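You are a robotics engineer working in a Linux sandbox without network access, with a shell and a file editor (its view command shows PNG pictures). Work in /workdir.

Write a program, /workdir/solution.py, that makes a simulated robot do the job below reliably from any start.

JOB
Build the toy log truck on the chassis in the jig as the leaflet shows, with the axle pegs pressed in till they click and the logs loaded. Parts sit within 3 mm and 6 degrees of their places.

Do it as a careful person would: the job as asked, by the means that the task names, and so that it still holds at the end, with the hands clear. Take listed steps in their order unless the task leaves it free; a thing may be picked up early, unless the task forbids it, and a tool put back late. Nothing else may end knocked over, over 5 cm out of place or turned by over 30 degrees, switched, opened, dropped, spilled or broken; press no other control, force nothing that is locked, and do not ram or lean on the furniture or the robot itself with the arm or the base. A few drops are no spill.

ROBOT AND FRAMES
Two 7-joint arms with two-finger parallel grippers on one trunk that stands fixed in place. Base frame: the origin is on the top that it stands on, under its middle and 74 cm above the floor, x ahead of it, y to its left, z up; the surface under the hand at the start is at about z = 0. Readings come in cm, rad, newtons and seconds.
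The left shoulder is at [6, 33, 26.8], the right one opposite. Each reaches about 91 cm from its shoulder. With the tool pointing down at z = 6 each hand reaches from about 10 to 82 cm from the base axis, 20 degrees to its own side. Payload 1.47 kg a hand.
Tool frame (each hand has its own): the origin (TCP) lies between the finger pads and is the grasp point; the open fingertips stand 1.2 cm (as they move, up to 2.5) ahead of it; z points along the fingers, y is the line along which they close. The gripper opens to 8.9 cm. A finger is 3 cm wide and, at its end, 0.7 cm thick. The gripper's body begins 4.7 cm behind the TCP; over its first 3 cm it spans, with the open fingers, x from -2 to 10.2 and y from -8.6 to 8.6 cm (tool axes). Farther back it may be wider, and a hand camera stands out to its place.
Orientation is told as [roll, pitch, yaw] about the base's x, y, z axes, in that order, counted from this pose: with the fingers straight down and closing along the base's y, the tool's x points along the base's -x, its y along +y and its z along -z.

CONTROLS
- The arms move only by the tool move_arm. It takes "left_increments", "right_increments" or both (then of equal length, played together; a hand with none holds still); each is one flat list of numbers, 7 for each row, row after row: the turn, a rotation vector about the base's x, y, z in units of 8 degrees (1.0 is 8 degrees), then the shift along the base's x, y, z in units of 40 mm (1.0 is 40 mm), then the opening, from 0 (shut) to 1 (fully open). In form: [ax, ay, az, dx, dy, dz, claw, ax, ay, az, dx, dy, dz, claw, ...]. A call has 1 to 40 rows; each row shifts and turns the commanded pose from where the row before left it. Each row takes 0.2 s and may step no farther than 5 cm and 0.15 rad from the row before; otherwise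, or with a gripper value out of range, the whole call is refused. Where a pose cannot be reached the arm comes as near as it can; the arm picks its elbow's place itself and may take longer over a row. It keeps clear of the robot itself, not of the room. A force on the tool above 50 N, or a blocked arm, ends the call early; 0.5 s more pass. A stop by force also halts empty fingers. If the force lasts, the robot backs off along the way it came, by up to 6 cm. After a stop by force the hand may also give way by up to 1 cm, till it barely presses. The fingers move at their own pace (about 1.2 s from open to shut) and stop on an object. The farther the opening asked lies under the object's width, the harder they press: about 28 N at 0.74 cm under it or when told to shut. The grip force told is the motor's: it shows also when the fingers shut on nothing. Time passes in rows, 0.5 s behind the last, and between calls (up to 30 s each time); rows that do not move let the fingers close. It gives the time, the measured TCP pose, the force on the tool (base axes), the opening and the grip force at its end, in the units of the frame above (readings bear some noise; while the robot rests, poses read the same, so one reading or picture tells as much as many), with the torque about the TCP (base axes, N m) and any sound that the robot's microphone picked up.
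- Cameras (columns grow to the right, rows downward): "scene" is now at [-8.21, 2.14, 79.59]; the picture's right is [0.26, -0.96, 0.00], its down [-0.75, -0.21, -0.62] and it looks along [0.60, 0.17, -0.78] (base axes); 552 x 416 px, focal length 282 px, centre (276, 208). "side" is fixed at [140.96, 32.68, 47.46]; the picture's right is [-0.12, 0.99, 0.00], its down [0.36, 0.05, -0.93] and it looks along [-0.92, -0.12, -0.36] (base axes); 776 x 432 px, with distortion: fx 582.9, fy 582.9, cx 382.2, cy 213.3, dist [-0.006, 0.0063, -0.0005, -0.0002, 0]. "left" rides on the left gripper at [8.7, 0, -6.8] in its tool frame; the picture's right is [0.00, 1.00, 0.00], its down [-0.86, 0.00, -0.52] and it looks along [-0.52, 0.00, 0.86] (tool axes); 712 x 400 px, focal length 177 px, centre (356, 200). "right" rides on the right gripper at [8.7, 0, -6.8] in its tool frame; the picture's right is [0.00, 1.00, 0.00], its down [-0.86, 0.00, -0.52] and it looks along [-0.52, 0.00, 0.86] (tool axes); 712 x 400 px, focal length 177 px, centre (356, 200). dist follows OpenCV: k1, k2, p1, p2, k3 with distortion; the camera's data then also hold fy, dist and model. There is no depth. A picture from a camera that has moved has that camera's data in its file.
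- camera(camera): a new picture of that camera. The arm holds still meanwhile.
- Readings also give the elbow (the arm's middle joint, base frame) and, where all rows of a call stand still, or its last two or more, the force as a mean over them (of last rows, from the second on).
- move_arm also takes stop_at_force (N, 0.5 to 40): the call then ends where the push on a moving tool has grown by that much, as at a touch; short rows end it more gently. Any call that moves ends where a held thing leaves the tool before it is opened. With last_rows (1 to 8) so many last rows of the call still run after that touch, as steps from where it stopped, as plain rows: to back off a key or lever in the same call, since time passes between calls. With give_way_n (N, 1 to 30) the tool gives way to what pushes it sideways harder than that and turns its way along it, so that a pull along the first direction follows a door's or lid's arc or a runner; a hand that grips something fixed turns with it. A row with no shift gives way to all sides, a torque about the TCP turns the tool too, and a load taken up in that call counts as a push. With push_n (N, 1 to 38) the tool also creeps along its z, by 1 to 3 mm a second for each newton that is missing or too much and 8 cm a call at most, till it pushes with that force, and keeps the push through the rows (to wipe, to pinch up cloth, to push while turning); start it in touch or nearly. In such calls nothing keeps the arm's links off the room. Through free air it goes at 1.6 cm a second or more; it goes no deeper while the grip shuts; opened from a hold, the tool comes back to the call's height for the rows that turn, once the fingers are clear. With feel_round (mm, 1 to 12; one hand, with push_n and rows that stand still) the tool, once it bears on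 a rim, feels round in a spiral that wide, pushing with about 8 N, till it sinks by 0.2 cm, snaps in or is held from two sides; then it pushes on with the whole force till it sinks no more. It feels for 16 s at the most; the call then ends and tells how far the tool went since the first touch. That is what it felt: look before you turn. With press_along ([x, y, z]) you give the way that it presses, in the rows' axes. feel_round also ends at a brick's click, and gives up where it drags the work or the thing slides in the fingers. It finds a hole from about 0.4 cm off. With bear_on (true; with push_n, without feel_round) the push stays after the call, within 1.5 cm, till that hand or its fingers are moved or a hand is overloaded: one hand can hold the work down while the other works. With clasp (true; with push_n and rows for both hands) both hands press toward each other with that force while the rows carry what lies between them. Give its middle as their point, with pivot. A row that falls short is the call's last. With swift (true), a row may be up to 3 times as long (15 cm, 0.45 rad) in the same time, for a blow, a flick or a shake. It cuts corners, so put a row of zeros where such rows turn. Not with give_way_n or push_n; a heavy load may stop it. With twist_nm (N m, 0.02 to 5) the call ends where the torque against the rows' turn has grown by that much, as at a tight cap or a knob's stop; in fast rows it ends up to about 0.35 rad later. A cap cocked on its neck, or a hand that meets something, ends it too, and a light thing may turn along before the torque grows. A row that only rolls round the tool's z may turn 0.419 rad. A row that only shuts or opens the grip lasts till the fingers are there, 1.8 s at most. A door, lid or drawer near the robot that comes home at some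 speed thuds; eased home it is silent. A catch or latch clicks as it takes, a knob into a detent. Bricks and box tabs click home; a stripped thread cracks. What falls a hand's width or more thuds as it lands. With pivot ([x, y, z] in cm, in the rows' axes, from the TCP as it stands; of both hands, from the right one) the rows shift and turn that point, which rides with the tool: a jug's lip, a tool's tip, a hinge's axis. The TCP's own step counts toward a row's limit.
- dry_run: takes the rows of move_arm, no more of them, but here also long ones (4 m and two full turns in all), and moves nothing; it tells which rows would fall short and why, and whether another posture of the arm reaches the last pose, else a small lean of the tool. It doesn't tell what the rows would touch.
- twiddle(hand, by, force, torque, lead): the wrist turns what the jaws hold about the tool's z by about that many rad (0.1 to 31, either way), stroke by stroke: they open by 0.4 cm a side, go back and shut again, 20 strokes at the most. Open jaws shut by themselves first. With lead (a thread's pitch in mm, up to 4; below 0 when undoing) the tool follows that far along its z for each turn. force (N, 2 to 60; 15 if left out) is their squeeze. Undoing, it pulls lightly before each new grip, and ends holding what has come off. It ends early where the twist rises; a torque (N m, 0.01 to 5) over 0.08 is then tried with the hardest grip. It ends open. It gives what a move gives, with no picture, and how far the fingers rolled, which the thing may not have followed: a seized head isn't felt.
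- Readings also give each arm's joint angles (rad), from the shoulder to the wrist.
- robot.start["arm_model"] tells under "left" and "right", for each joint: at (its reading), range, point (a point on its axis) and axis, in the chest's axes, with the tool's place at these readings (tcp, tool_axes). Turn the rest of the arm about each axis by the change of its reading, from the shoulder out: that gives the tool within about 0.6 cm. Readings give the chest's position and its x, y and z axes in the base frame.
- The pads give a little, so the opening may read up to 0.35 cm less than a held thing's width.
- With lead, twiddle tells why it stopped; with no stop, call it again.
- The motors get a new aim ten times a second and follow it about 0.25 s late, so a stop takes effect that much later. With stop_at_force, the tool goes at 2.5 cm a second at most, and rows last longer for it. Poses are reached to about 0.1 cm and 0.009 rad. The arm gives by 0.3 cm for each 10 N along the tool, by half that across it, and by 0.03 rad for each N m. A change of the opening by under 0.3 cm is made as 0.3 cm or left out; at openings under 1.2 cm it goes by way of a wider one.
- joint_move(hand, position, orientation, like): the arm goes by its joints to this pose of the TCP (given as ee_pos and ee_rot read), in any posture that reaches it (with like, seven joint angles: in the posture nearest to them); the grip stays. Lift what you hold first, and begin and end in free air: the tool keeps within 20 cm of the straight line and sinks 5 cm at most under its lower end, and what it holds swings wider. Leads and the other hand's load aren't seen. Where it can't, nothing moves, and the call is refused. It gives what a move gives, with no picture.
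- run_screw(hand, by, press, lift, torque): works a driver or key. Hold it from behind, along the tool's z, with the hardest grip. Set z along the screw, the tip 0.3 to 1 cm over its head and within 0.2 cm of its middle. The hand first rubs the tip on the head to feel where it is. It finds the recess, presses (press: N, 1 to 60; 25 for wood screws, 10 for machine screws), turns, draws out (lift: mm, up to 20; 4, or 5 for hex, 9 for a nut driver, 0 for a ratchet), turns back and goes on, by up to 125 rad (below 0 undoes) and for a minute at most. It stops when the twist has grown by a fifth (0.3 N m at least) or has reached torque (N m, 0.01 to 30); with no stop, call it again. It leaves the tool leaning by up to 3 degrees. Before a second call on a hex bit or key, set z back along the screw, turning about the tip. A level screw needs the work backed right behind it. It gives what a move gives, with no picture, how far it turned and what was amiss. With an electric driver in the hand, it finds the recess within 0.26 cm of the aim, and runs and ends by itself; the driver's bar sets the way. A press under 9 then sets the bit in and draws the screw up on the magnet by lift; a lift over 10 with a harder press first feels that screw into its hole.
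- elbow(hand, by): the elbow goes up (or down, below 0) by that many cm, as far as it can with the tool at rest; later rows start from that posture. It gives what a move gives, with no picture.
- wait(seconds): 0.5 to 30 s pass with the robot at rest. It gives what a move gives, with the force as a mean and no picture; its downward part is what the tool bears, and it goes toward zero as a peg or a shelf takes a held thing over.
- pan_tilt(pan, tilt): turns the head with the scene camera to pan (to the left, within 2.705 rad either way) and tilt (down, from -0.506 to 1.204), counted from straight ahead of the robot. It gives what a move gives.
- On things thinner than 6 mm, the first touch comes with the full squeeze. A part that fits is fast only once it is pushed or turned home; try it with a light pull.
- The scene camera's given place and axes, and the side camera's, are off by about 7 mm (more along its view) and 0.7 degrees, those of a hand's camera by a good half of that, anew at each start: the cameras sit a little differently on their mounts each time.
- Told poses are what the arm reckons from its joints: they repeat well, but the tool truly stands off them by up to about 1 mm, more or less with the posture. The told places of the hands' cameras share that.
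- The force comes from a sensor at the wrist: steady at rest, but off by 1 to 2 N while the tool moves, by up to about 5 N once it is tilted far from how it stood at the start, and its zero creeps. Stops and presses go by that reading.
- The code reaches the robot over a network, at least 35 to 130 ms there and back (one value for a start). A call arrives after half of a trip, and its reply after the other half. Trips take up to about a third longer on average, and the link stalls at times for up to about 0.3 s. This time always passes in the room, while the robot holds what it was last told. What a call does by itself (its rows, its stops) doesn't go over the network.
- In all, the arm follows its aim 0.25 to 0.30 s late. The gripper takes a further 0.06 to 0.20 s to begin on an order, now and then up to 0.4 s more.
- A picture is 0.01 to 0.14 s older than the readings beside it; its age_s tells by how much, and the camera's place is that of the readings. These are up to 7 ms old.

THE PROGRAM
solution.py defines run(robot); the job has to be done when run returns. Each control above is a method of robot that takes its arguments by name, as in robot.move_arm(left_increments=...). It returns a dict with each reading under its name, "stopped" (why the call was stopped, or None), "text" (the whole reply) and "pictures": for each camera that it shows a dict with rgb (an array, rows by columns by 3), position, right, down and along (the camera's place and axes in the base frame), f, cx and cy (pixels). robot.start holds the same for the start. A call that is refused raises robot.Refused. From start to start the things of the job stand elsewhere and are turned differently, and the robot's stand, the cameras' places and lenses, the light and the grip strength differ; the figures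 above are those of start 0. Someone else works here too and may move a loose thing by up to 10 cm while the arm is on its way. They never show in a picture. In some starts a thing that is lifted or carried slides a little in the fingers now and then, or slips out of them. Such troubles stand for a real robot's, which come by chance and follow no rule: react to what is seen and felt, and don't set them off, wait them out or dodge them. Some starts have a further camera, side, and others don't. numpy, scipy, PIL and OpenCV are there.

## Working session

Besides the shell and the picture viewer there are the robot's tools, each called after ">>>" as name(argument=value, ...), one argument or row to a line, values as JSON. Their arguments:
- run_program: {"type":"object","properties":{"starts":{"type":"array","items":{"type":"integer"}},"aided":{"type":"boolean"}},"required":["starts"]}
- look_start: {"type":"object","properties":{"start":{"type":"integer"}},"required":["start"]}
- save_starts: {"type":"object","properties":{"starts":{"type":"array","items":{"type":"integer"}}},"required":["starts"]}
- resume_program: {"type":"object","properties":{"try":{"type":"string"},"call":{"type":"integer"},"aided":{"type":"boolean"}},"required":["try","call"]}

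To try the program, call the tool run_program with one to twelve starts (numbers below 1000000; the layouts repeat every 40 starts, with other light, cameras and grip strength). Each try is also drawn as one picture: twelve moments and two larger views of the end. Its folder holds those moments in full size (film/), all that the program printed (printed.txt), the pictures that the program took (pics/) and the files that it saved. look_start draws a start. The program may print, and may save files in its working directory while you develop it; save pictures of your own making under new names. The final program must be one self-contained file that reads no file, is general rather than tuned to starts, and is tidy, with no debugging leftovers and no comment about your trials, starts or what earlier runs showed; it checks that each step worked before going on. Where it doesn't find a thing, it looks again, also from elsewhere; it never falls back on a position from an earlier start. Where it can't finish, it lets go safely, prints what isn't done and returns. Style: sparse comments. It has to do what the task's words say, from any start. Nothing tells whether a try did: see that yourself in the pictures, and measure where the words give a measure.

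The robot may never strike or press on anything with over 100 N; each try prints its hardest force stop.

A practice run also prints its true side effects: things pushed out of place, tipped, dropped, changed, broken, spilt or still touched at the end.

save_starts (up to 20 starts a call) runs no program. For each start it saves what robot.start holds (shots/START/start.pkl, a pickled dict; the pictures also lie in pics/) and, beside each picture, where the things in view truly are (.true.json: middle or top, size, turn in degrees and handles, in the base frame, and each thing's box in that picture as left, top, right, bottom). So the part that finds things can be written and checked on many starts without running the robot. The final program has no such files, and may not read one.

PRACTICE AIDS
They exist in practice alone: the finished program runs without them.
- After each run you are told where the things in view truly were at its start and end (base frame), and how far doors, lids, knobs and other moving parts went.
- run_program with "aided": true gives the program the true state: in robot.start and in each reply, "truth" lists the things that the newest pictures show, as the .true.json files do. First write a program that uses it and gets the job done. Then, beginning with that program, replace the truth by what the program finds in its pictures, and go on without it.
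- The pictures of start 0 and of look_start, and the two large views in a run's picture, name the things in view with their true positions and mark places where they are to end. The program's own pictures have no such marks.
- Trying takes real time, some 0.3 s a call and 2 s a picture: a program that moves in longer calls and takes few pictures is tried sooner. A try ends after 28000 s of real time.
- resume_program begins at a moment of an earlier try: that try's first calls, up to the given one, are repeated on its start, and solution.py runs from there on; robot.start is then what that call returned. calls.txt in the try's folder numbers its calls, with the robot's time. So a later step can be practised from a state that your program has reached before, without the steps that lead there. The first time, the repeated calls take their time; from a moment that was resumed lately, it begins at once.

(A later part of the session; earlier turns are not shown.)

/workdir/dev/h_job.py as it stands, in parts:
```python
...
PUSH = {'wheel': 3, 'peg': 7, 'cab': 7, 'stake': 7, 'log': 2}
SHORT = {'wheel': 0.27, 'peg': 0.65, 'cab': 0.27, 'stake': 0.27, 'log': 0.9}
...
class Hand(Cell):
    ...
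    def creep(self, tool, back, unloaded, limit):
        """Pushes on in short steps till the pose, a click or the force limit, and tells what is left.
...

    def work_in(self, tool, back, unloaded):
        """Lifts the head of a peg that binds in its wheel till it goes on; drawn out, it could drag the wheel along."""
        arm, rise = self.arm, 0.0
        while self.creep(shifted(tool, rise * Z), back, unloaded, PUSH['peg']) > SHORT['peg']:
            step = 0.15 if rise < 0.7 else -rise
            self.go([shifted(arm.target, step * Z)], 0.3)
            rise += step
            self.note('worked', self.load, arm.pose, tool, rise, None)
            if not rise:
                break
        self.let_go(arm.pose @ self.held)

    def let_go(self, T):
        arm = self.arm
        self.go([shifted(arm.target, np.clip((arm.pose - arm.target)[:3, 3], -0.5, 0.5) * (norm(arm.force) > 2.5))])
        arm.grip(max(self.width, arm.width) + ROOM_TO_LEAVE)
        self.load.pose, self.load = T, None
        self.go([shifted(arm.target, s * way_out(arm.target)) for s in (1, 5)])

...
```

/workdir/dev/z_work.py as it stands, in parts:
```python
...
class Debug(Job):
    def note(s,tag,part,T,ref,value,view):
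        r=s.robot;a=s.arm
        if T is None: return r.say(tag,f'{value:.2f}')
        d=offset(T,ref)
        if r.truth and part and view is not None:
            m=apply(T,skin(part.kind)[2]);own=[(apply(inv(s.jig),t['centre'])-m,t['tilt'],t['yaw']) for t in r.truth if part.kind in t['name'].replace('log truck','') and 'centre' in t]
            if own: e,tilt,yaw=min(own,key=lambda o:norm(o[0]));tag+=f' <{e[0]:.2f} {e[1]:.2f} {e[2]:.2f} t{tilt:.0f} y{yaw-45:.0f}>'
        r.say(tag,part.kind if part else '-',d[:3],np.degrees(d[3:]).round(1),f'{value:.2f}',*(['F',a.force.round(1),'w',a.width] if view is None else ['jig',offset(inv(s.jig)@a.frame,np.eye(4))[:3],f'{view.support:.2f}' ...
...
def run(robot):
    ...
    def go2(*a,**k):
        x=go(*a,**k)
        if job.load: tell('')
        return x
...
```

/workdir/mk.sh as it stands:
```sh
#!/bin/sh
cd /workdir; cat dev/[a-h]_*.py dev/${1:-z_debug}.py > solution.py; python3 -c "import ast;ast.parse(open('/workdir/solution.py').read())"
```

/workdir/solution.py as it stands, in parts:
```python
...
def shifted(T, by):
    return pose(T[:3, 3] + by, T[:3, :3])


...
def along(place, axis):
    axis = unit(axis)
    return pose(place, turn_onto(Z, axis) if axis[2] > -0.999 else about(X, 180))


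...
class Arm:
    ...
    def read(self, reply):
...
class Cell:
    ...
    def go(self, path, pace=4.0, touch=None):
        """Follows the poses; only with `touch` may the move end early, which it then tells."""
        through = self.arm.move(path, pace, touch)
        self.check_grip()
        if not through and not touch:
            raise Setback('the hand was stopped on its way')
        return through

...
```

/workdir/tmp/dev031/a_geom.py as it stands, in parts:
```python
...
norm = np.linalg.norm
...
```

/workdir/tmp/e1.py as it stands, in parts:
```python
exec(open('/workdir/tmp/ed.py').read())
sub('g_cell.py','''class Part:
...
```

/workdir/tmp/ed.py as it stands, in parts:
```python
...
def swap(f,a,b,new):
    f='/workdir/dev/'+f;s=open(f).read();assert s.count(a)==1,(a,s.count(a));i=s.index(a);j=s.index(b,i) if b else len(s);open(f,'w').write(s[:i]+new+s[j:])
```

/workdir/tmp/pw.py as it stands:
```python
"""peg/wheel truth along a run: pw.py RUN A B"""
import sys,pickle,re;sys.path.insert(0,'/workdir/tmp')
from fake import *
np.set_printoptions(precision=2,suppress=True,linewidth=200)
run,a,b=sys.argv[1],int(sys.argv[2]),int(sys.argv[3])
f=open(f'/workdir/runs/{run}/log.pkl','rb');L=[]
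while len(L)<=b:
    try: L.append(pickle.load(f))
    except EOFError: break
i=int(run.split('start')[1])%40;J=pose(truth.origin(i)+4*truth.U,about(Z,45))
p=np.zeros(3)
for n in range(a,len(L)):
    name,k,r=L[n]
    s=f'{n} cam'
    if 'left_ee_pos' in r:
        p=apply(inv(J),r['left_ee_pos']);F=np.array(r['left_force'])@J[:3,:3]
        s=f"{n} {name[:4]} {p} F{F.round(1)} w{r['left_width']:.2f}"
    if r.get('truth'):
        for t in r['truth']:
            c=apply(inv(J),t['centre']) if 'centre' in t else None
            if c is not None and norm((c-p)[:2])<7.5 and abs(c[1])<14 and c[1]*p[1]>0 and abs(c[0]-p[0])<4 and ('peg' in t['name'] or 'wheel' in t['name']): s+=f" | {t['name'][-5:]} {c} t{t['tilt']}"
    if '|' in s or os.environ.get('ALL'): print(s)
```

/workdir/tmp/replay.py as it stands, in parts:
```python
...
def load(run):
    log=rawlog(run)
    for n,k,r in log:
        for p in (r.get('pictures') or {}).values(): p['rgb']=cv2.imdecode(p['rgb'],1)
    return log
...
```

```bash
cd /workdir && cp fin/solution.py solution.py; for s in 10029 10020 10014 10005 10036; do echo "== $s"; grep -E "MODE|SLID|SETBACK|STOP|insert peg|worked|pressed" runs/040_start$s/notes.txt | sed -n '/MODE/,$p' | sed 's/ jig \[.*//; s/  */ /g; s/ w [0-9.]*$//; s/\] \[[^]]*\]/]/; s/ [0-9]*s\]/]/; s/ peg / /' | cut -c1-75 | awk '/SETBACK/{n++} n<3' | head -30 | paste - - ; done
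```

```text
== 10029
[112] TEXT MODE ('A', 0.5, 6)	[115] SLID <0.04 0.12 -0.21 t96 y-157> [ 0.02 -0.02 -0.3 ] 0.96
[127] insert [-0.01 -0.07 0.14] 0.05 F [-0.8 -8.4 -1.1]	[144] pressed [-0.01 0.16 -0.01] 1.00 F [-0.6 -8.1 0.3]
[153] TEXT MODE ('B', 0.45, 8)	[162] insert [-0.08 -1.92 0.17] 1.92 F [ 0.3 -7.5 -0.9]
[170] insert [-0.06 -1.88 0.28] 1.87 F [-0.2 -8.7 -0.9]	[177] insert [-0.02 -1.83 0.05] 1.83 F [ 1.6 -7.1 -0.7]
[185] insert [ 0.07 -1.87 0.26] 1.86 F [-0.5 -9.1 -2.2]	[190] insert [-0.14 -1.85 0.1 ] 1.85 F [ 0.2 -7. -0.1]
[196] insert [ 0.1 -1.83 0.01] 1.83 F [ 0.7 -7.2 -1.2]	[204] insert [-0.15 -1.8 0.25] 1.80 F [ 0.8 -8.8 -0.7]
[210] insert [-0.05 -1.72 0.42] 1.72 F [ 0.9 -8.4 -0.6]	[217] insert [ 0.21 -1.74 0.09] 1.74 F [ 0.4 -8.3 -1.2]
[222] insert [-0.15 -1.69 -0.02] 1.69 F [ 0.8 -7.1 -0.9]	[223] worked [-0.02 -1.7 0.19] 0.15 F [ 0.6 -7. -0.9]
[225] worked [-0.05 -1.63 0.32] 0.30 F [ 0.2 -8. -1. ]	[226] worked [-0.08 -1.56 0.45] 0.45 F [ 0.2 -7.4 -0.9]
[227] worked [-0.05 -1.42 0.61] 0.60 F [ 0.9 -5.2 -0.2]	[247] SETBACK the does not sit as it should 0.00
[313] SLID <0.06 0.04 -0.31 t91 y-3> wheel [-0.01 -0.02 0.07] 0.85	[338] SLID <0.01 0.04 0.02 t92 y-5> wheel [ 0.02 -0.01 -0.14] 0.73
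[341] SLID <0.10 0.09 -0.29 t93 y-7> wheel [-0.09 0.02 0.35] 0.63	[373] SETBACK the wheel does not go in 0.00
== 10020
[100] TEXT MODE ('A', 0.5, 6)	[103] SLID <-0.05 0.09 -0.04 t96 y-150> [ 0.02 -0.02 -0.35] 0.93
[115] insert [-0.02 -0. 0.15] -0.01 F [ 0.7 -8.3 -1.1]	[131] pressed [0.02 0.06 0.01] 1.00 F [ 0.2 -8.3 0.9]
[140] TEXT MODE ('B', 0.45, 8)	[148] insert [-0.07 -1.89 0.16] 1.89 F [ 0.4 -6.7 -1.4]
[154] insert [-0.03 -1.91 0.34] 1.90 F [ 0.7 -7.9 -1.3]	[161] insert [-0.02 -1.04 0.05] 1.03 F [ 0.7 -8.3 -0.6]
[162] worked [-0.02 -0.95 0.12] 0.15 F [ 1. -7.4 -0.9]	[163] worked [-0.03 -0.85 0.24] 0.30 F [ 0.9 -6.3 -0.7]
[186] pressed [ 0.03 0.22 -0.03] 1.00 F [ 0.8 -8.6 -1.8]	[196] TEXT MODE ('B', 0.5, 10)
[203] insert [-0.03 1.15 0.01] 1.14 F [-0.4 8.1 1.8]	[204] worked [-0.03 1.13 -0.05] 0.15 F [-0.3 5.5 -0.9]
[206] worked [-0.06 1.06 0.24] 0.30 F [ 0.3 7.4 -1.4]	[207] worked [-0.07 0.99 0.42] 0.45 F [ 0.9 6.7 -1.5]
[209] worked [-0.03 0.94 0.56] 0.60 F [-0.3 6.8 -1. ]	[211] worked [-0.01 0.71 0.78] 0.75 F [-0.4 5.4 -1.4]
[223] SETBACK the wheel does not sit as it should 0.00	[299] SETBACK the did not stay where it was put 0.00
== 10014
[123] TEXT MODE ('A', 0.5, 6)	[126] SLID <0.00 0.06 -0.19 t96 y-154> [ 0.02 -0.01 -0.41] 0.98
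[137] insert [ 0.01 -0.06 0.18] 0.05 F [ 0.2 -7.1 -1. ]	[153] pressed [-0. 0.07 0.01] 1.00 F [-0.5 -8.3 0.7]
[162] TEXT MODE ('B', 0.45, 8)	[172] insert [ 0.01 -0.77 0.2 ] 0.75 F [ 0.4 -8.4 1.3]
[173] worked [ 0.01 -0.7 0.15] 0.15 F [ 0.4 -8.9 0.2]	[174] worked [ 0.02 -0.56 0.23] 0.30 F [ 0.4 -7.6 0.5]
[191] pressed [0.04 0.11 0.03] 1.00 F [-0.6 -8.7 3.1]	[200] TEXT MODE ('B', 0.5, 10)
[207] insert [-0.05 1.2 -0. ] 1.19 F [-1.3 8.3 0.7]	[208] worked [-0.01 1.18 0.11] 0.15 F [-0.1 6.4 -1.1]
[210] worked [-0.02 1.12 0.15] 0.30 F [-0.3 8.7 -0.9]	[211] worked [-0.01 1.1 0.24] 0.45 F [-0.1 7.8 -1.4]
[212] worked [0.04 0.95 0.54] 0.60 F [-0.4 4.8 -0.9]	[215] worked [0.04 0.52 0.89] 0.75 F [ 0.6 3.2 -0.7]
[228] SETBACK the wheel does not sit as it should 0.00	[286] SETBACK the could not be taken where it lay 0.00
== 10005
[103] TEXT MODE ('B', 0.5, 10)	[110] insert [-0.02 -1.81 0.11] 1.81 F [-1.1 -6.6 -1.1]
[117] insert [-0.02 -1.87 0.31] 1.86 F [-0.6 -7.3 -0.9]	[123] insert [ 0.03 -1.1 0.06] 1.09 F [ 0.3 -7.1 -0. ]
[124] worked [ 0. -1.01 0.17] 0.15 F [-0.1 -6.9 -0.6]	[125] worked [ 0.01 -0.97 0.21] 0.30 F [-0.5 -5.4 -0.9]
[139] pressed [-0.01 -2.22 0.06] 0.00 F [-0.1 -8.1 1.8]	[142] SETBACK the did not click 0.00
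[204] pressed [0. 0.16 0.01] 1.00 F [-1.3 -8.3 0.2]	[213] TEXT MODE ('B', 0, 0)
[224] insert [-0.01 -0.11 0.21] 0.10 F [ 1.6 -6.2 -1. ]	[242] pressed [0.02 0.2 0. ] 1.00 F [-0. -9.1 0.3]
[251] TEXT MODE ('B', 0.4, 8)	[270] insert [ 0.06 -0.21 0.29] -0.21 F [-0. 1.6 1.2]
[280] SETBACK the wheel does not sit as it should 0.00	
== 10036
[116] TEXT MODE ('B', 0.5, 10)	[124] insert [ 0.01 -1.87 0.19] 1.87 F [-0.6 -8.7 -1.1]
[131] insert [ 0.02 -1.86 0.36] 1.85 F [ 1. -9.9 -1.7]	[142] insert [ 0.02 -1.16 0.09] 1.15 F [ 0.9 -10.2 -0.7]
[143] worked [ 0.01 -1.09 0.24] 0.15 F [ 0.9 -10.2 -1.7]	[144] worked [ 0.01 -1.01 0.34] 0.30 F [ 0.6 -7.8 -0.4]
[145] worked [-0.03 -0.92 0.38] 0.45 F [ 0.8 -6.7 -1.1]	[147] worked [ 0. -0.7 0.53] 0.60 F [ 0.4 -5.2 -1.1]
[166] pressed [0.01 0.16 0. ] 1.00 F [ 0.4 -8.6 0.4]	[175] TEXT MODE ('B', 0, 0)
[185] insert [-0.01 -0.04 0.19] 0.04 F [ 1.4 -6.6 -0.7]	[202] pressed [0.01 0.12 0.02] 1.00 F [ 0.7 -9. 2.1]
[212] TEXT MODE ('B', 0.4, 8)	[221] insert [-0. 1.17 0.01] 1.16 F [0.5 6.6 1.7]
[222] worked [-0.02 1.14 -0.04] 0.15 F [ 0.4 5.4 -0.6]	[224] worked [-0.07 0.8 0.36] 0.30 F [ 0.3 2.8 -1.1]
[245] pressed [ 0.02 1.18 -0.09] 0.00 F [-0.6 21.4 7. ]	[248] SETBACK the did not click 0.00
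[294] pressed [ 0.01 -0.21 0.01] 1.00 F [-0.7 10.2 2.2]	[303] TEXT MODE ('B', 0.5, 10)
[310] insert [-0.02 1.84 -0.02] 1.84 F [-0.6 8. -0.8]	[325] insert [-0.01 -0.17 0.25] -0.16 F [-0.3 1.8 1.5]
[336] SETBACK the wheel does not sit as it should 0.00	[427] SLID <-0.00 0.12 -0.11 t88 y-184> wheel [0.03 0.2 0.07] 1.00
[455] insert [-0. 0.04 0.05] 0.01 F [-0.1 6.9 1.7]	[472] pressed [-0. -0.12 0.01] 1.00 F [ 0.4 7.5 -0.2]
```

```bash
cd /workdir && (python3 tmp/pw.py 040_start10020 203 217; echo;  python3 tmp/pw.py 040_start10014 207 221; echo;  python3 tmp/pw.py 040_start10005 258 273; echo; python3 tmp/pw.py 040_start10036 312 329) | sed 's/ w1.4. / /; s/ move \[ *-6[.0-9]* */ [/; s/wheel \[-[.0-9]* */wheel [/; s/e peg \[-[.0-9]* */peg [/; s/  */ /g'
```

```text
203 [9.31 4.44] F[-0.4 8.1 1.8] | wheel [4.45 4.2 ] t88 | peg [6.65 3.8 ] t103
204 [9.3 4.49] F[-0.3 5.5 -0.9] | wheel [4.45 4.2 ] t88 | peg [6.65 3.8 ] t102
205 [9.27 4.62] F[ 1.4 8.9 -1.1] | wheel [4.45 4.2 ] t88 | peg [6.65 3.9 ] t101
206 [9.23 4.78] F[ 0.3 7.4 -1.4] | wheel [4.45 4.3 ] t88 | peg [6.58 4. ] t100
207 [9.16 4.96] F[ 0.9 6.7 -1.5] | wheel [4.45 4.5 ] t88 | peg [6.58 4.2 ] t99
208 [9.11 4.93] F[ 0. 9.1 -0.3] | wheel [4.45 4.4 ] t89 | peg [6.51 4.2 ] t99
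209 [9.11 5.1 ] F[-0.3 6.8 -1. ] | wheel [4.45 4.5 ] t88 | peg [6.43 4.3 ] t97
210 [8.99 5.09] F[-0.3 7.6 -1.1] | wheel [4.45 4.4 ] t88 | peg [6.43 4.3 ] t96
211 [8.88 5.32] F[-0.4 5.4 -1.4] | wheel [4.45 4.5 ] t88 | peg [6.29 4.4 ] t94
212 [8.63 5.37] F[-0.6 4.6 -0.9] | wheel [4.45 4.5 ] t90 | peg [6.08 4.4 ] t93
213 [8.62 5.32] F[-0.3 8.2 0.8] | wheel [4.45 4.5 ] t91 | peg [6.01 4.4 ] t93
214 [8.63 5.41] F[ 0.4 1.1 -0.5] | wheel [4.45 4.6 ] t91 | peg [6.01 4.5 ] t94
215 [8.63 5.41] F[ 0.2 0.4 -0.1] w2.31 | wheel [5.59 4. ] t116 | peg [6.86 3.2 ] t119
216 [8.65 10.4 ] F[0.4 0.1 0.2] w2.31 | wheel [6.01 3.8 ] t129 | peg [7. 3.2 ] t125
217 cam | wheel [6.01 3.8 ] t129 | peg [7. 3.2 ] t125

207 [9.32 4.67] F[-1.3 8.3 0.7] | wheel [4.47 4.1 ] t88 | peg [6.66 3.8 ] t102
208 [9.31 4.87] F[-0.1 6.4 -1.1] | wheel [4.47 4.2 ] t88 | peg [6.66 3.9 ] t101
209 [9.27 4.83] F[-0.5 9.3 0.6] | wheel [4.47 4.2 ] t88 | peg [6.66 3.9 ] t101
210 [9.25 4.91] F[-0.4 8.7 -0.9] | wheel [4.47 4.2 ] t88 | peg [6.66 3.9 ] t100
211 [9.22 5. ] F[-0.1 7.8 -1.4] | wheel [4.47 4.2 ] t88 | peg [6.59 4. ] t99
212 [9.08 5.3 ] F[-0.4 4.8 -0.9] | wheel [4.47 4.3 ] t88 | peg [6.45 4.2 ] t96
213 [9. 5.34] F[ 0.4 5.9 -0.8] | wheel [4.47 4.4 ] t88 | peg [6.38 4.2 ] t95
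214 [8.91 5.35] F[0.7 7.5 0.7] | wheel [4.47 4.4 ] t88 | peg [6.31 4.2 ] t95
215 [8.64 5.65] F[ 0.6 3.2 -0.7] | wheel [4.47 4.6 ] t90 | peg [6.03 4.5 ] t93
216 [8.62 5.48] F[ 1.3 6.3 -1. ] | wheel [4.47 4.5 ] t91 | peg [6.03 4.4 ] t95
217 [8.61 5.44] F[0.9 8.7 0. ] | wheel [4.54 4.5 ] t91 | peg [6.03 4.4 ] t96
218 [8.62 5.52] F[0.7 1.4 0.2] | wheel [4.47 4.6 ] t92 | peg [6.03 4.5 ] t97
219 [8.62 5.51] F[ 0.8 0.1 -0.1] w2.32 | wheel [5.53 4. ] t117 | peg [6.74 3.2 ] t121
220 [8.63 10.58] F[ 0.5 -0.2 0.4] w2.32 | wheel [6.03 3.8 ] t129 | peg [7.02 3.1 ] t125
221 cam | wheel [6.03 3.8 ] t129 | peg [7.02 3.1 ] t125

258 [9.92 4.84] F[-0.6 4.9 0.1] | wheel [4.42 4. ] t88 | peg [7.39 3.9 ] t102
259 [9.91 4.87] F[-0.6 7.1 -0.7] | wheel [4.42 4.1 ] t88 | peg [7.39 3.9 ] t102
260 [9.77 4.89] F[-0.6 7. -1.2] | wheel [4.42 4.4 ] t86 | peg [7.25 4.1 ] t106
261 [9.69 4.86] F[ 0.1 7. -1.6] | wheel [4.42 4.5 ] t85 | peg [7.25 4.1 ] t109
262 [9.5 4.85] F[-0.7 6.9 -1.8] | wheel [4.42 4.7 ] t84 | peg [7.11 4.2 ] t112
263 [9.07 5.07] F[-0.3 3.8 0.1] | wheel [4.49 5.3 ] t68 | peg [6.82 4.7 ] t121
264 [8.99 4.95] F[0.4 3.7 0.3] | wheel [4.49 5.3 ] t69 | peg [6.75 4.6 ] t123
265 [8.81 4.92] F[ 0.4 4.2 -0.1] | wheel [4.35 5.5 ] t72 | peg [6.68 4.6 ] t126
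266 [8.78 4.93] F[ 0.2 5.2 -0.3] | wheel [4.35 5.5 ] t71 | peg [6.61 4.6 ] t127
267 [8.56 4.86] F[-0.4 4.9 -0.3] | wheel [4.35 5.7 ] t75 | peg [6.47 4.7 ] t131
268 [8.44 4.89] F[ 0.4 4.9 -0.4] | wheel [4.28 5.9 ] t77 | peg [6.47 4.8 ] t134
269 [8.35 4.9 ] F[ 0.6 5.4 -0.8] | wheel [4.28 5.9 ] t77 | peg [6.4 4.8 ] t135
270 [7.91 5.08] F[0. 1.6 1.2] | wheel [4. 6.1 ] t57 | peg [6.05 5.1 ] t140
271 [7.95 5.03] F[0.5 1.6 0.8] | wheel [4.07 6.1 ] t60 | peg [6.12 5.1 ] t140
272 [7.93 5.02] F[-0.1 0.4 -0.1] w2.31 | wheel [4.63 4.3 ] t80 | peg [6.4 3.6 ] t153
273 [7.92 10.05] F[0.1 0.4 0.3] w2.31 | wheel [4.63 4.3 ] t80 | peg [6.4 3.6 ] t153

312 move [ 6.63 10.6 4.99] F[-0.5 -0.8 0.9] | wheel [6.66 4.51 4.3 ] t85 | e peg [6.66 7.9 4.3 ] t108
313 move [ 6.62 10.57 5. ] F[-0.9 -0.6 0.7] | wheel [6.66 4.51 4.3 ] t85 | e peg [6.66 7.9 4.3 ] t108
314 move [ 6.54 10.48 4.88] F[-0.6 -0.6 0.3] | wheel [6.66 4.51 4.3 ] t85 | e peg [6.52 7.76 4.2 ] t108
315 move [6.6 9.92 4.82] F[-0.4 -0.9 0.4] | wheel [6.66 4.65 4.5 ] t76 | e peg [6.66 7.34 4.2 ] t113
316 move [6.62 9.62 5.01] F[-0.6 0.1 0.7] | wheel [6.66 4.65 5. ] t58 | e peg [6.66 7.05 4.6 ] t118
317 move [6.58 9.44 4.92] F[0.1 1.2 0.8] | wheel [6.59 4.58 5.1 ] t63 | e peg [6.66 6.91 4.5 ] t121
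318 move [6.65 9.25 4.88] F[-0.2 3. 0.3] | wheel [6.66 4.51 5.3 ] t67 | e peg [6.66 6.77 4.6 ] t124
319 move [6.6 9.13 4.95] F[-0.1 3. 0.8] | wheel [6.66 4.37 5.4 ] t68 | e peg [6.59 6.7 4.7 ] t125
320 move [6.6 8.91 4.95] F[-0.4 2.2 1.4] | wheel [6.66 4.37 5.5 ] t61 | e peg [6.59 6.56 4.8 ] t130
321 move [6.6 8.84 4.95] F[-0.6 2.3 1.3] | wheel [6.66 4.37 5.5 ] t60 | e peg [6.66 6.49 4.8 ] t131
322 move [6.64 8.56 4.98] F[-0.4 1.3 1.5] | wheel [6.66 4.22 5.6 ] t50 | e peg [6.66 6.35 4.9 ] t136
323 move [6.6 8.38 5. ] F[0.2 2.1 1.4] | wheel [6.66 4.22 5.7 ] t48 | e peg [6.59 6.28 5. ] t138
324 move [6.6 8.29 4.87] F[-0.1 2.3 1.2] | wheel [6.66 4.22 5.7 ] t50 | e peg [6.66 6.2 4.9 ] t140
325 move [6.6 8.02 4.91] F[-0.3 1.8 1.5] | wheel [6.59 4.15 5.9 ] t53 | e peg [6.59 5.99 5. ] t143
326 move [6.6 8.02 4.91] F[-0.4 1.3 1.7] | wheel [6.59 4.15 5.9 ] t53 | e peg [6.59 5.99 5. ] t143
327 move [6.59 8.02 4.91] F[-0.3 -0.6 0.5] w2.31 | wheel [6.59 4.58 4.3 ] t81 | e peg [6.73 7.27 3.7 ] t180
328 move [6.62 8.02 9.91] F[-0.6 -0.8 0.7] w2.31 | wheel [6.59 4.58 4.3 ] t81 | e peg [6.73 7.27 3.7 ] t180
329 cam | wheel [6.59 4.58 4.3 ] t81 | e peg [6.73 7.27 3.7 ] t180
```

```bash
cd /workdir && grep -E "SETBACK|STOP|JIG|OVERVIEW|shove|TAKE" runs/040_start10029/notes.txt | sed -n '8,60p' | sed 's/ cam .*//; s/  */ /g; s/ px.*lean/ lean/; s/ st 0.*cost/ cost/' | cut -c1-110; python3 - <<'EOF'
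import pickle,numpy as np
f=open('/workdir/runs/040_start10029/log.pkl','rb');n=-1
while 1:
    try: name,k,r=pickle.load(f)
    except EOFError: break
    n+=1
    if 'left_force' in r and n>150 and np.linalg.norm(r['left_force'])>12: print(n,name,r['left_force'],r['left_width'],k.get('stop_at_force'),end=' | ')
EOF
```

```text
[148 198s] TAKE peg [ 11.5 -19. 3.21] lean 15 roll 0 cost 2.4 w 1.46 room 1.6
[247 311s] SETBACK the peg does not sit as it should 0.00
[264 342s] JIG [53.95, 28.57, 0.23] [ 0.02 -0.08 44.78]
[264 342s] OVERVIEW [0.74 0.66 0.64 0.46 0.65]
[301 397s] TAKE wheel [-5.94 -4.98 4.37] lean 3 roll -15 cost 3.1 w 4.98 room 1.6
[373 474s] SETBACK the wheel does not go in 0.00
[393 509s] JIG [54.38, 29.63, -0.05] [ 0.01 0.13 45.97]
[393 509s] OVERVIEW [0.54 0.55 0.39 0.38 0.46]
[675 944s] TAKE peg [ 5.97 -11.44 2.23] lean 0 roll 0 cost 6.6 w 0.67 room 1.6
[695 978s] TAKE wheel [ 7.07 -8.66 2.91] lean 41 roll 4 cost 8.5 w 4.98 room 1.6
[698 987s] SETBACK the wheel is not where it was 0.00
[714 1021s] JIG [54.5, 29.61, -0.51] [ 0.01 0.1 46. ]
[714 1021s] OVERVIEW [0.56 0.53 0.39 0.38 0.37]
[970 1421s] TAKE wheel [ 6.96 -9.5 2.23] lean 58 roll 3 cost 12.2 w 4.98 room 1.6
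[974 1433s] SETBACK the fingers met something at the wheel 0.00
[990 1467s] JIG [54.56, 29.61, -0.74] [ 0.08 -0.06 45.96]
[990 1467s] OVERVIEW [0.56 0.52 0.41 0.4 0.38]
[1308 1976s] TAKE wheel [ 6.96 -9.5 2.23] lean 58 roll 3 cost 12.1 w 4.98 room 1.6
[1312 1990s] SETBACK the fingers met something at the wheel 0.00
[1326 2021s] JIG [54.53, 29.66, -0.77] [ 0.02 0.13 46.04]
[1326 2021s] OVERVIEW [0.55 0.5 0.41 0.39 0.38]
[1568 2394s] TAKE wheel [ 6.96 -9.5 2.23] lean 58 roll 3 cost 11.9 w 4.98 room 1.6
[1572 2406s] SETBACK the fingers met something at the wheel 0.00
[1588 2440s] JIG [54.52, 29.65, -0.83] [ 0.07 0.11 45.91]
[1588 2440s] OVERVIEW [0.55 0.5 0.41 0.39 0.37]
[1860 2880s] TAKE wheel [ 6.96 -9.5 2.23] lean 58 roll 3 cost 13.2 w 4.98 room 1.6
[1864 2891s] SETBACK the fingers met something at the wheel 0.00
[1878 2922s] JIG [54.57, 29.65, -0.85] [-0.02 0.1 46.12]
[1878 2922s] OVERVIEW [0.57 0.5 0.41 0.39 0.37]
[1912 2977s] TAKE wheel [ 6.96 -9.5 2.23] lean 58 roll 3 cost 13.8 w 4.98 room 1.6
[1916 2990s] SETBACK the fingers met something at the wheel 0.00
315 move_arm [-7.7, -11.3, 4.7] 4.99 None | 340 move_arm [-7.9, -11.3, 4.8] 4.96 None | 374 move_arm [-5.0, -13.2, 5.6] 5.04 None | 375 move_arm [-5.3, -21.1, 8.9] 4.96 None | 
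```

```bash
cd /workdir && cat > /tmp/e.py <<'EOF'
exec(open('/workdir/tmp/ed.py').read())
f='h_job.py'
swap(f,"    def work_in(self","    def let_go(self, T):",'''    def work_in(self, tool, back, unloaded):
        """Lifts the head of a peg that binds in its wheel till it goes on; drawn out, it could drag the wheel along."""
        arm = self.arm
        for rise in 0.15 * np.arange(6):
            if rise:
                self.go([shifted(arm.target, 0.15 * Z)])
            left = self.creep(shifted(tool, rise * Z), back, unloaded, PUSH['peg'])
            self.note('worked', self.load, arm.pose, tool, left, None)
            if left < SHORT['peg']:
                break
        if rise and left > 0.25:
            # The wheel may have come up too, and must not fall back from there.
            self.go([shifted(arm.pose, -0.7 * rise * Z)], 0.2)
        self.let_go(arm.pose @ self.held)

''')
EOF
python3 /tmp/e.py; sed -i '/job.confirm(/d' dev/z_work.py; ./mk.sh z_work; echo "JIGAT,LEFT=$(grep -h JIG runs/040_start10020/notes.txt | head -1 | sed 's/.*JIG \(\[[^]]*\]\).*/\1/'),1.14" >> solution.py; tail -1 solution.py
```

```text
JIGAT,LEFT=[47.05, 28.62, -0.04],1.14
```

>>> resume_program(
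  try="040_start10020",
  call=203,
  aided=true,
)

```text
start 10020: the program ran to its end; ended at 318 s after 35 calls; force stops 0; side effects: none; picture: runs/041_start10020/film.png
truly, at the start (base frame, cm): log truck cab middle [82.9, 18.4, 3.5], turned -147.0 degrees; walnut truck wheel middle [59.7, 15.9, 3.9], turned 45.0 degrees; walnut truck wheel middle [34.3, 41.3, 3.9], turned 45.0 degrees; walnut truck wheel middle [54.1, 10.2, 3.9], turned 45.0 degrees; walnut truck wheel middle [28.6, 35.7, 3.9], turned 45.0 degrees; red stake middle [65.1, 10.6, 4.3], turned 135.0 degrees; red stake middle [61.2, 6.7, 4.3], turned 135.0 degrees; red stake middle [68.9, 6.7, 4.3], turned 135.0 degrees; red stake middle [65.1, 2.8, 4.3], turned 135.0 degrees; oak toy log middle [24.1, 41.7, 2.5], turned 135.0 degrees; oak toy log middle [20.2, 45.6, 2.5], turned 135.0 degrees; oak toy log middle [32.2, 54.0, 2.5], turned 135.0 degrees; headed axle peg middle [67.8, 24.1, 3.2], turned -136.0 degrees; headed axle peg middle [42.5, 49.4, 3.2], turned -135.0 degrees; headed axle peg middle [64.2, 20.6, 3.2], turned -136.0 degrees; headed axle peg middle [39.0, 45.9, 3.2], turned -135.0 degrees
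truly, at the end (base frame, cm): log truck cab middle [82.9, 18.4, 3.5], turned -146.0 degrees; walnut truck wheel middle [54.9, 30.1, 3.9], turned -119.0 degrees; walnut truck wheel middle [48.4, 36.5, 3.9], turned -135.0 degrees; walnut truck wheel middle [45.9, 21.0, 3.9], turned 45.0 degrees; walnut truck wheel middle [39.5, 27.5, 3.9], turned 45.0 degrees; red stake middle [65.1, 10.6, 4.3], turned 135.0 degrees; red stake middle [61.2, 6.7, 4.3], turned 135.0 degrees; red stake middle [68.9, 6.7, 4.3], turned 135.0 degrees; red stake middle [65.1, 2.8, 4.3], turned 135.0 degrees; oak toy log middle [24.1, 41.7, 2.5], turned 135.0 degrees; oak toy log middle [20.2, 45.6, 2.5], turned 135.0 degrees; oak toy log middle [32.2, 54.0, 2.5], turned 135.0 degrees; headed axle peg middle [54.6, 30.5, 3.9], turned -137.0 degrees; headed axle peg middle [42.5, 49.4, 3.2], turned -134.0 degrees; headed axle peg middle [45.7, 21.2, 3.9], turned -134.0 degrees; headed axle peg middle [39.7, 27.2, 3.9], turned -134.0 degrees
 [-6.21  9.29  4.61] F[-0.1  5.4 -1. ] | wheel [4.48 4.24] t88 | e peg [6.67 3.94] t102
 [-6.22  9.27  4.63] F[ 0.6  7.5 -0.7] | wheel [4.48 4.24] t88 | e peg [6.67 3.94] t102
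 [-6.22  9.25  4.71] F[ 0.6  7.3 -0.9] | wheel [4.48 4.34] t88 | e peg [6.6  4.04] t101
 [-6.24  9.23  4.84] F[ 0.9  6.9 -1. ] | wheel [4.48 4.34] t88 | e peg [6.6  4.14] t100
 [-6.24  9.19  4.89] F[ 0.1  8.9 -0.7] | wheel [4.48 4.34] t88 | e peg [6.6  4.14] t99
 [-6.23  9.11  5.05] F[ 0.3  8.6 -1.2] | wheel [4.48 4.44] t88 | e peg [6.53 4.24] t98
 [-6.19  9.06  5.24] F[-0.4  6.4 -1.2] | wheel [4.48 4.54] t88 | e peg [6.46 4.34] t96
 [-6.17  8.92  5.26] F[ 0.   6.5 -0.9] | wheel [4.48 4.44] t88 | e peg [6.31 4.34] t95
 [-6.2  8.7  5.3] F[ 0.4  4.2 -1.6] | wheel [4.48 4.44] t89 | e peg [6.03 4.34] t93
 [-6.19  8.63  5.21] F[ 0.4  7.  -1. ] | wheel [4.9  4.34] t94 | e peg [6.03 4.24] t93
 [-6.14  8.61  4.75] F[0.  3.3 0.6] | wheel [4.9  4.04] t97 | e peg [6.03 3.94] t97
 [-6.14  8.61  4.76] F[ 0.3  3.4 -0.2] | wheel [4.9  4.04] t97 | e peg [6.03 3.94] t97
let go [-6.02  8.6   9.86] F[-0.1  0.4  0. ] | wheel [4.62 3.94] t90 | e peg [6.1  3.84] t92
pressed [-6.1   8.99 10.18] F[0.3 0.3 0. ] | wheel [4.55 3.94] t90 | e peg [4.19 3.94] t90
```

```bash
cd /workdir && sed -i 's/if job.load: tell/if 0: tell/' dev/z_work.py; ./mk.sh z_work; echo "JIGAT,LEFT=$(grep -h JIG runs/040_start10014/notes.txt | head -1 | sed 's/.*JIG \(\[[^]]*\]\).*/\1/'),1.19" >> solution.py; tail -1 solution.py
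```

```text
JIGAT,LEFT=[47.05, 7.38, 0.08],1.19
```

>>> resume_program(
  try="040_start10014",
  call=207,
  aided=true,
)

```text
start 10014: the program ran to its end; ended at 331 s after 34 calls; force stops 0; side effects: none; picture: runs/042_start10014/film.png
truly, at the start (base frame, cm): log truck cab middle [51.9, -3.9, 4.3], turned 156.0 degrees; walnut truck wheel middle [59.7, -5.3, 3.9], turned 45.0 degrees; walnut truck wheel middle [34.2, 20.1, 3.9], turned 45.0 degrees; walnut truck wheel middle [54.0, -11.0, 3.9], turned 45.0 degrees; walnut truck wheel middle [28.6, 14.5, 3.9], turned 45.0 degrees; red stake middle [65.1, -10.6, 4.3], turned 135.0 degrees; red stake middle [61.2, -14.5, 4.3], turned 135.0 degrees; red stake middle [68.9, -14.5, 4.3], turned 135.0 degrees; red stake middle [65.1, -18.4, 4.3], turned 135.0 degrees; oak toy log middle [24.1, 20.5, 2.5], turned 135.0 degrees; oak toy log middle [20.2, 24.3, 2.5], turned 135.0 degrees; oak toy log middle [32.2, 32.8, 2.5], turned 135.0 degrees; headed axle peg middle [67.8, 2.9, 3.2], turned -136.0 degrees; headed axle peg middle [42.5, 28.2, 3.2], turned -135.0 degrees; headed axle peg middle [64.2, -0.6, 3.2], turned -136.0 degrees; headed axle peg middle [39.0, 24.7, 3.2], turned -135.0 degrees
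truly, at the end (base frame, cm): log truck cab middle [44.0, -12.0, 4.3], turned -45.0 degrees; walnut truck wheel middle [54.9, 8.9, 3.9], turned -134.0 degrees; walnut truck wheel middle [48.4, 15.3, 3.9], turned -135.0 degrees; walnut truck wheel middle [45.9, -0.2, 3.9], turned 45.0 degrees; walnut truck wheel middle [39.4, 6.2, 3.9], turned 46.0 degrees; red stake middle [65.1, -10.6, 4.3], turned 135.0 degrees; red stake middle [61.2, -14.5, 4.3], turned 135.0 degrees; red stake middle [68.9, -14.5, 4.3], turned 135.0 degrees; red stake middle [65.1, -18.4, 4.3], turned 135.0 degrees; oak toy log middle [24.1, 20.5, 2.5], turned 135.0 degrees; oak toy log middle [20.2, 24.3, 2.5], turned 135.0 degrees; oak toy log middle [32.2, 32.8, 2.5], turned 135.0 degrees; headed axle peg middle [54.6, 9.2, 3.9], turned -133.0 degrees; headed axle peg middle [42.5, 28.2, 3.2], turned -134.0 degrees; headed axle peg middle [45.7, 0.1, 3.9], turned -134.0 degrees; headed axle peg middle [39.7, 5.9, 3.9], turned -132.0 degrees
let go [-6.04  8.43 10.23] F[0.4 0.3 0.1] | wheel [4.57 3.82] t90 | e peg [6.06 3.82] t91
pressed [-6.23  9.   10.1 ] F[ 0.4 -0.1  0.1] | wheel [4.57 3.82] t90 | e peg [4.15 3.82] t90
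```

```bash
cd /workdir && ./mk.sh z_work; echo "JIGAT,LEFT=[54.1,28.62,-.06],0.77" >> solution.py; tail -1 solution.py
```

```text
JIGAT,LEFT=[54.1,28.62,-.06],0.77
```

>>> resume_program(
  try="031_start245",
  call=204,
  aided=true,
)

```text
start 245: the program ran to its end; ended at 286 s after 23 calls; force stops 0; side effects: none; picture: runs/043_start245/film.png
truly, at the start (base frame, cm): log truck cab middle [84.6, 20.5, 4.1], turned -77.0 degrees; walnut truck wheel middle [66.8, 15.9, 3.9], turned 45.0 degrees; walnut truck wheel middle [41.3, 41.3, 3.9], turned 45.0 degrees; walnut truck wheel middle [61.1, 10.2, 3.9], turned 45.0 degrees; walnut truck wheel middle [35.7, 35.7, 3.9], turned 45.0 degrees; red stake middle [72.1, 10.6, 4.3], turned 135.0 degrees; red stake middle [68.2, 6.7, 4.3], turned 135.0 degrees; red stake middle [76.0, 6.7, 4.3], turned 135.0 degrees; red stake middle [72.1, 2.8, 4.3], turned 135.0 degrees; oak toy log middle [31.2, 41.7, 2.5], turned 135.0 degrees; oak toy log middle [27.3, 45.6, 2.5], turned 135.0 degrees; oak toy log middle [39.3, 54.0, 2.5], turned 135.0 degrees; headed axle peg middle [74.9, 24.1, 3.2], turned -136.0 degrees; headed axle peg middle [49.6, 49.4, 3.2], turned -135.0 degrees; headed axle peg middle [71.3, 20.6, 3.2], turned -136.0 degrees; headed axle peg middle [46.1, 45.9, 3.2], turned -135.0 degrees
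truly, at the end (base frame, cm): log truck cab middle [84.6, 20.5, 4.0], turned -76.0 degrees; walnut truck wheel middle [62.0, 30.1, 3.9], turned -124.0 degrees; walnut truck wheel middle [55.5, 36.5, 3.9], turned -135.0 degrees; walnut truck wheel middle [53.0, 21.0, 3.9], turned 45.0 degrees; walnut truck wheel middle [46.5, 27.5, 3.9], turned 45.0 degrees; red stake middle [72.1, 10.6, 4.3], turned 135.0 degrees; red stake middle [68.2, 6.7, 4.3], turned 135.0 degrees; red stake middle [76.0, 6.7, 4.3], turned 135.0 degrees; red stake middle [72.1, 2.8, 4.3], turned 135.0 degrees; oak toy log middle [31.2, 41.7, 2.5], turned 135.0 degrees; oak toy log middle [27.3, 45.6, 2.5], turned 135.0 degrees; oak toy log middle [39.3, 54.0, 2.5], turned 135.0 degrees; headed axle peg middle [61.7, 30.5, 3.9], turned -135.0 degrees; headed axle peg middle [49.6, 49.4, 3.2], turned -134.0 degrees; headed axle peg middle [52.7, 21.3, 3.9], turned -134.0 degrees; headed axle peg middle [46.0, 27.9, 3.9], turned -132.0 degrees
let go [-6.14  7.81 10.59] F[ 0.1  0.4 -0.1] | wheel [4.58 3.96] t90 | e peg [5.71 3.86] t92
the peg did not click
```

```bash
cd /workdir && cut -c1-130 runs/043_start245/notes.txt | sed 's/  */ /g'; python3 - <<'EOF'
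import glob,re
for f in sorted(glob.glob('/workdir/runs/04[0]_start100*/notes.txt')):
    L=open(f).read().split('\n')
    for i,l in enumerate(L):
        if ' pressed ' in l and '] 0.00 F' in l: print(f[14:28]);print('\n'.join(re.sub(r'\s+',' ',x)[:110] for x in L[i-9:i+1] if 'creep -' in x or 'pressed' in x or 'done' in x))
EOF
```

```text
[0 0s] creep peg [0. 0.77 0. ] [0. 0. 0.] 7.85 F [-0.6 7.8 0.6] w 1.45
[0 0s] worked peg [0. 0.77 0. ] [0. 0. 0.] 0.77 F [-0.6 7.8 0.6] w 1.45
[1 264s] creep peg [ 0.02 0.75 -0.02] [-0. -0. -0.1] 5.09 F [-0.8 5.1 -1.2] w 1.45
[2 265s] creep peg [ 0.03 0.59 -0.04] [ 0.1 -0. -0.2] 5.44 F [-1.3 5.4 -1.1] w 1.45
[3 266s] creep peg [0. 0.44 0.02] [-0. -0.1 -0.1] 4.88 F [-0.8 4.9 -1. ] w 1.45
[4 267s] creep peg [0.01 0.3 0.02] [0. 0. 0.] 5.73 F [-0.6 5.7 -0.3] w 1.45
[5 268s] creep peg [-0.01 0.19 -0.04] [0. 0. 0.] 7.21 F [-0.4 7.2 -0.5] w 1.45
[5 268s] worked peg [-0.01 0.19 0.11] [0. 0. 0.] 0.19 F [-0.4 7.2 -0.5] w 1.45
[11 278s] creep - [0.1 0.04 0.03] [-0.1 -0.5 -0.3] 3.89 F [0.1 3.9 0.4] w 0.0
[11 278s] creep - [0.1 2.04 0.03] [-0.1 -0.5 -0.3] 3.89 F [0.1 3.9 0.4] w 0.0
[12 278s] creep - [ 0.01 2.06 -0.03] [ 0.1 -0.3 -0.2] 8.77 F [0.6 8.8 1.8] w 0.0
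[13 279s] creep - [ 0.02 2. -0.03] [ 0.3 -0.2 -0. ] 13.58 F [ 0.7 13.6 3.4] w 0.0
[14 280s] creep - [ 0.04 1.95 -0.03] [ 0.3 -0.2 -0. ] 14.21 F [ 0.9 14.2 3.5] w 0.0
[15 281s] creep - [0.01 1.83 0.02] [ 0.3 -0.1 0.2] 16.05 F [ 1.3 16.1 3.7] w 0.0
[16 282s] creep - [ 0.02 1.79 -0.01] [0.4 0. 0.2] 18.24 F [ 0.7 18.2 4.6] w 0.0
[17 282s] creep - [0.01 1.75 0. ] [0.4 0. 0.3] 20.29 F [ 1.1 20.3 5.5] w 0.0
[17 282s] pressed peg [0.01 1.15 0. ] [0.4 0. 0.3] 0.00 F [ 1.1 20.3 5.5] w 0.0
040_start10005
[132 180s] done <-0.05 0.04 -0.03 t90 y0> wheel [0.02 0.03 0.01] [ 0.1 -0. -0.5] 0.99 jig [ 0.01 0.02 -0.01] 0
[132 180s] done <0.04 -0.48 -0.31 t101 y-144> peg [ 0.01 -0.09 -0.02] [ 0.3 -0. 0.2] 0.47 jig [ 0.01 0.02 -0.0
[135 186s] creep - [-0.01 -1.03 0. ] [-0.3 -0.2 -0. ] 1.41 F [-0.2 -0.9 0.8] w 0.0
[136 187s] creep - [ 0.04 -0.98 0.04] [ 0.2 -0. -0. ] 2.97 F [-0.1 -2.5 0.7] w 0.0
[137 188s] creep - [ 0.04 -0.9 0.05] [ 0. -0.1 -0.1] 6.01 F [-0.3 -5.5 1.3] w 0.0
[138 189s] creep - [-0.01 -0.86 0.06] [-0.1 -0.1 -0.1] 7.28 F [-0. -6.8 1.2] w 0.0
[139 190s] creep - [-0.01 -0.82 0.06] [-0.2 -0.1 -0.1] 8.55 F [-0.1 -8.1 1.8] w 0.0
[139 190s] pressed peg [-0.01 -2.22 0.06] [-0.2 -0.1 -0.1] 0.00 F [-0.1 -8.1 1.8] w 0.0
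040_start10036
[238 312s] creep - [ 0.02 0.09 -0.05] [ 0.4 0.1 -0.1] 5.59 F [0. 4.9 1.6] w 0.0
[239 313s] creep - [ 0.02 0.08 -0.07] [ 0.6 0.1 -0.1] 8.41 F [-0.1 7.8 2.7] w 0.0
[239 313s] creep - [ 0.02 2.08 -0.07] [ 0.6 0.1 -0.1] 8.41 F [-0.1 7.8 2.7] w 0.0
[240 313s] creep - [-0.01 2.05 -0.07] [0.8 0.1 0. ] 11.74 F [ 0.4 11.1 3.3] w 0.0
[241 314s] creep - [-0.01 1.91 0.03] [0.8 0.1 0. ] 11.24 F [-0.1 10.6 2. ] w 0.0
[242 315s] creep - [-0.01 1.86 -0.02] [ 0.9 0.1 -0.1] 13.65 F [-0.3 13. 3.9] w 0.0
[243 316s] creep - [ 0.01 1.84 -0.06] [ 1. 0.1 -0.1] 16.76 F [-0.4 16.1 5.5] w 0.0
[244 317s] creep - [ 0.02 1.81 -0.09] [ 1.1 0.1 -0.1] 19.73 F [-0.5 19.1 6.5] w 0.0
[245 318s] creep - [ 0.02 1.78 -0.09] [ 1.3 0.1 -0.1] 22.06 F [-0.6 21.4 7. ] w 0.0
[245 318s] pressed peg [ 0.02 1.18 -0.09] [ 1.3 0.1 -0.1] 0.00 F [-0.6 21.4 7. ] w 0.0
```

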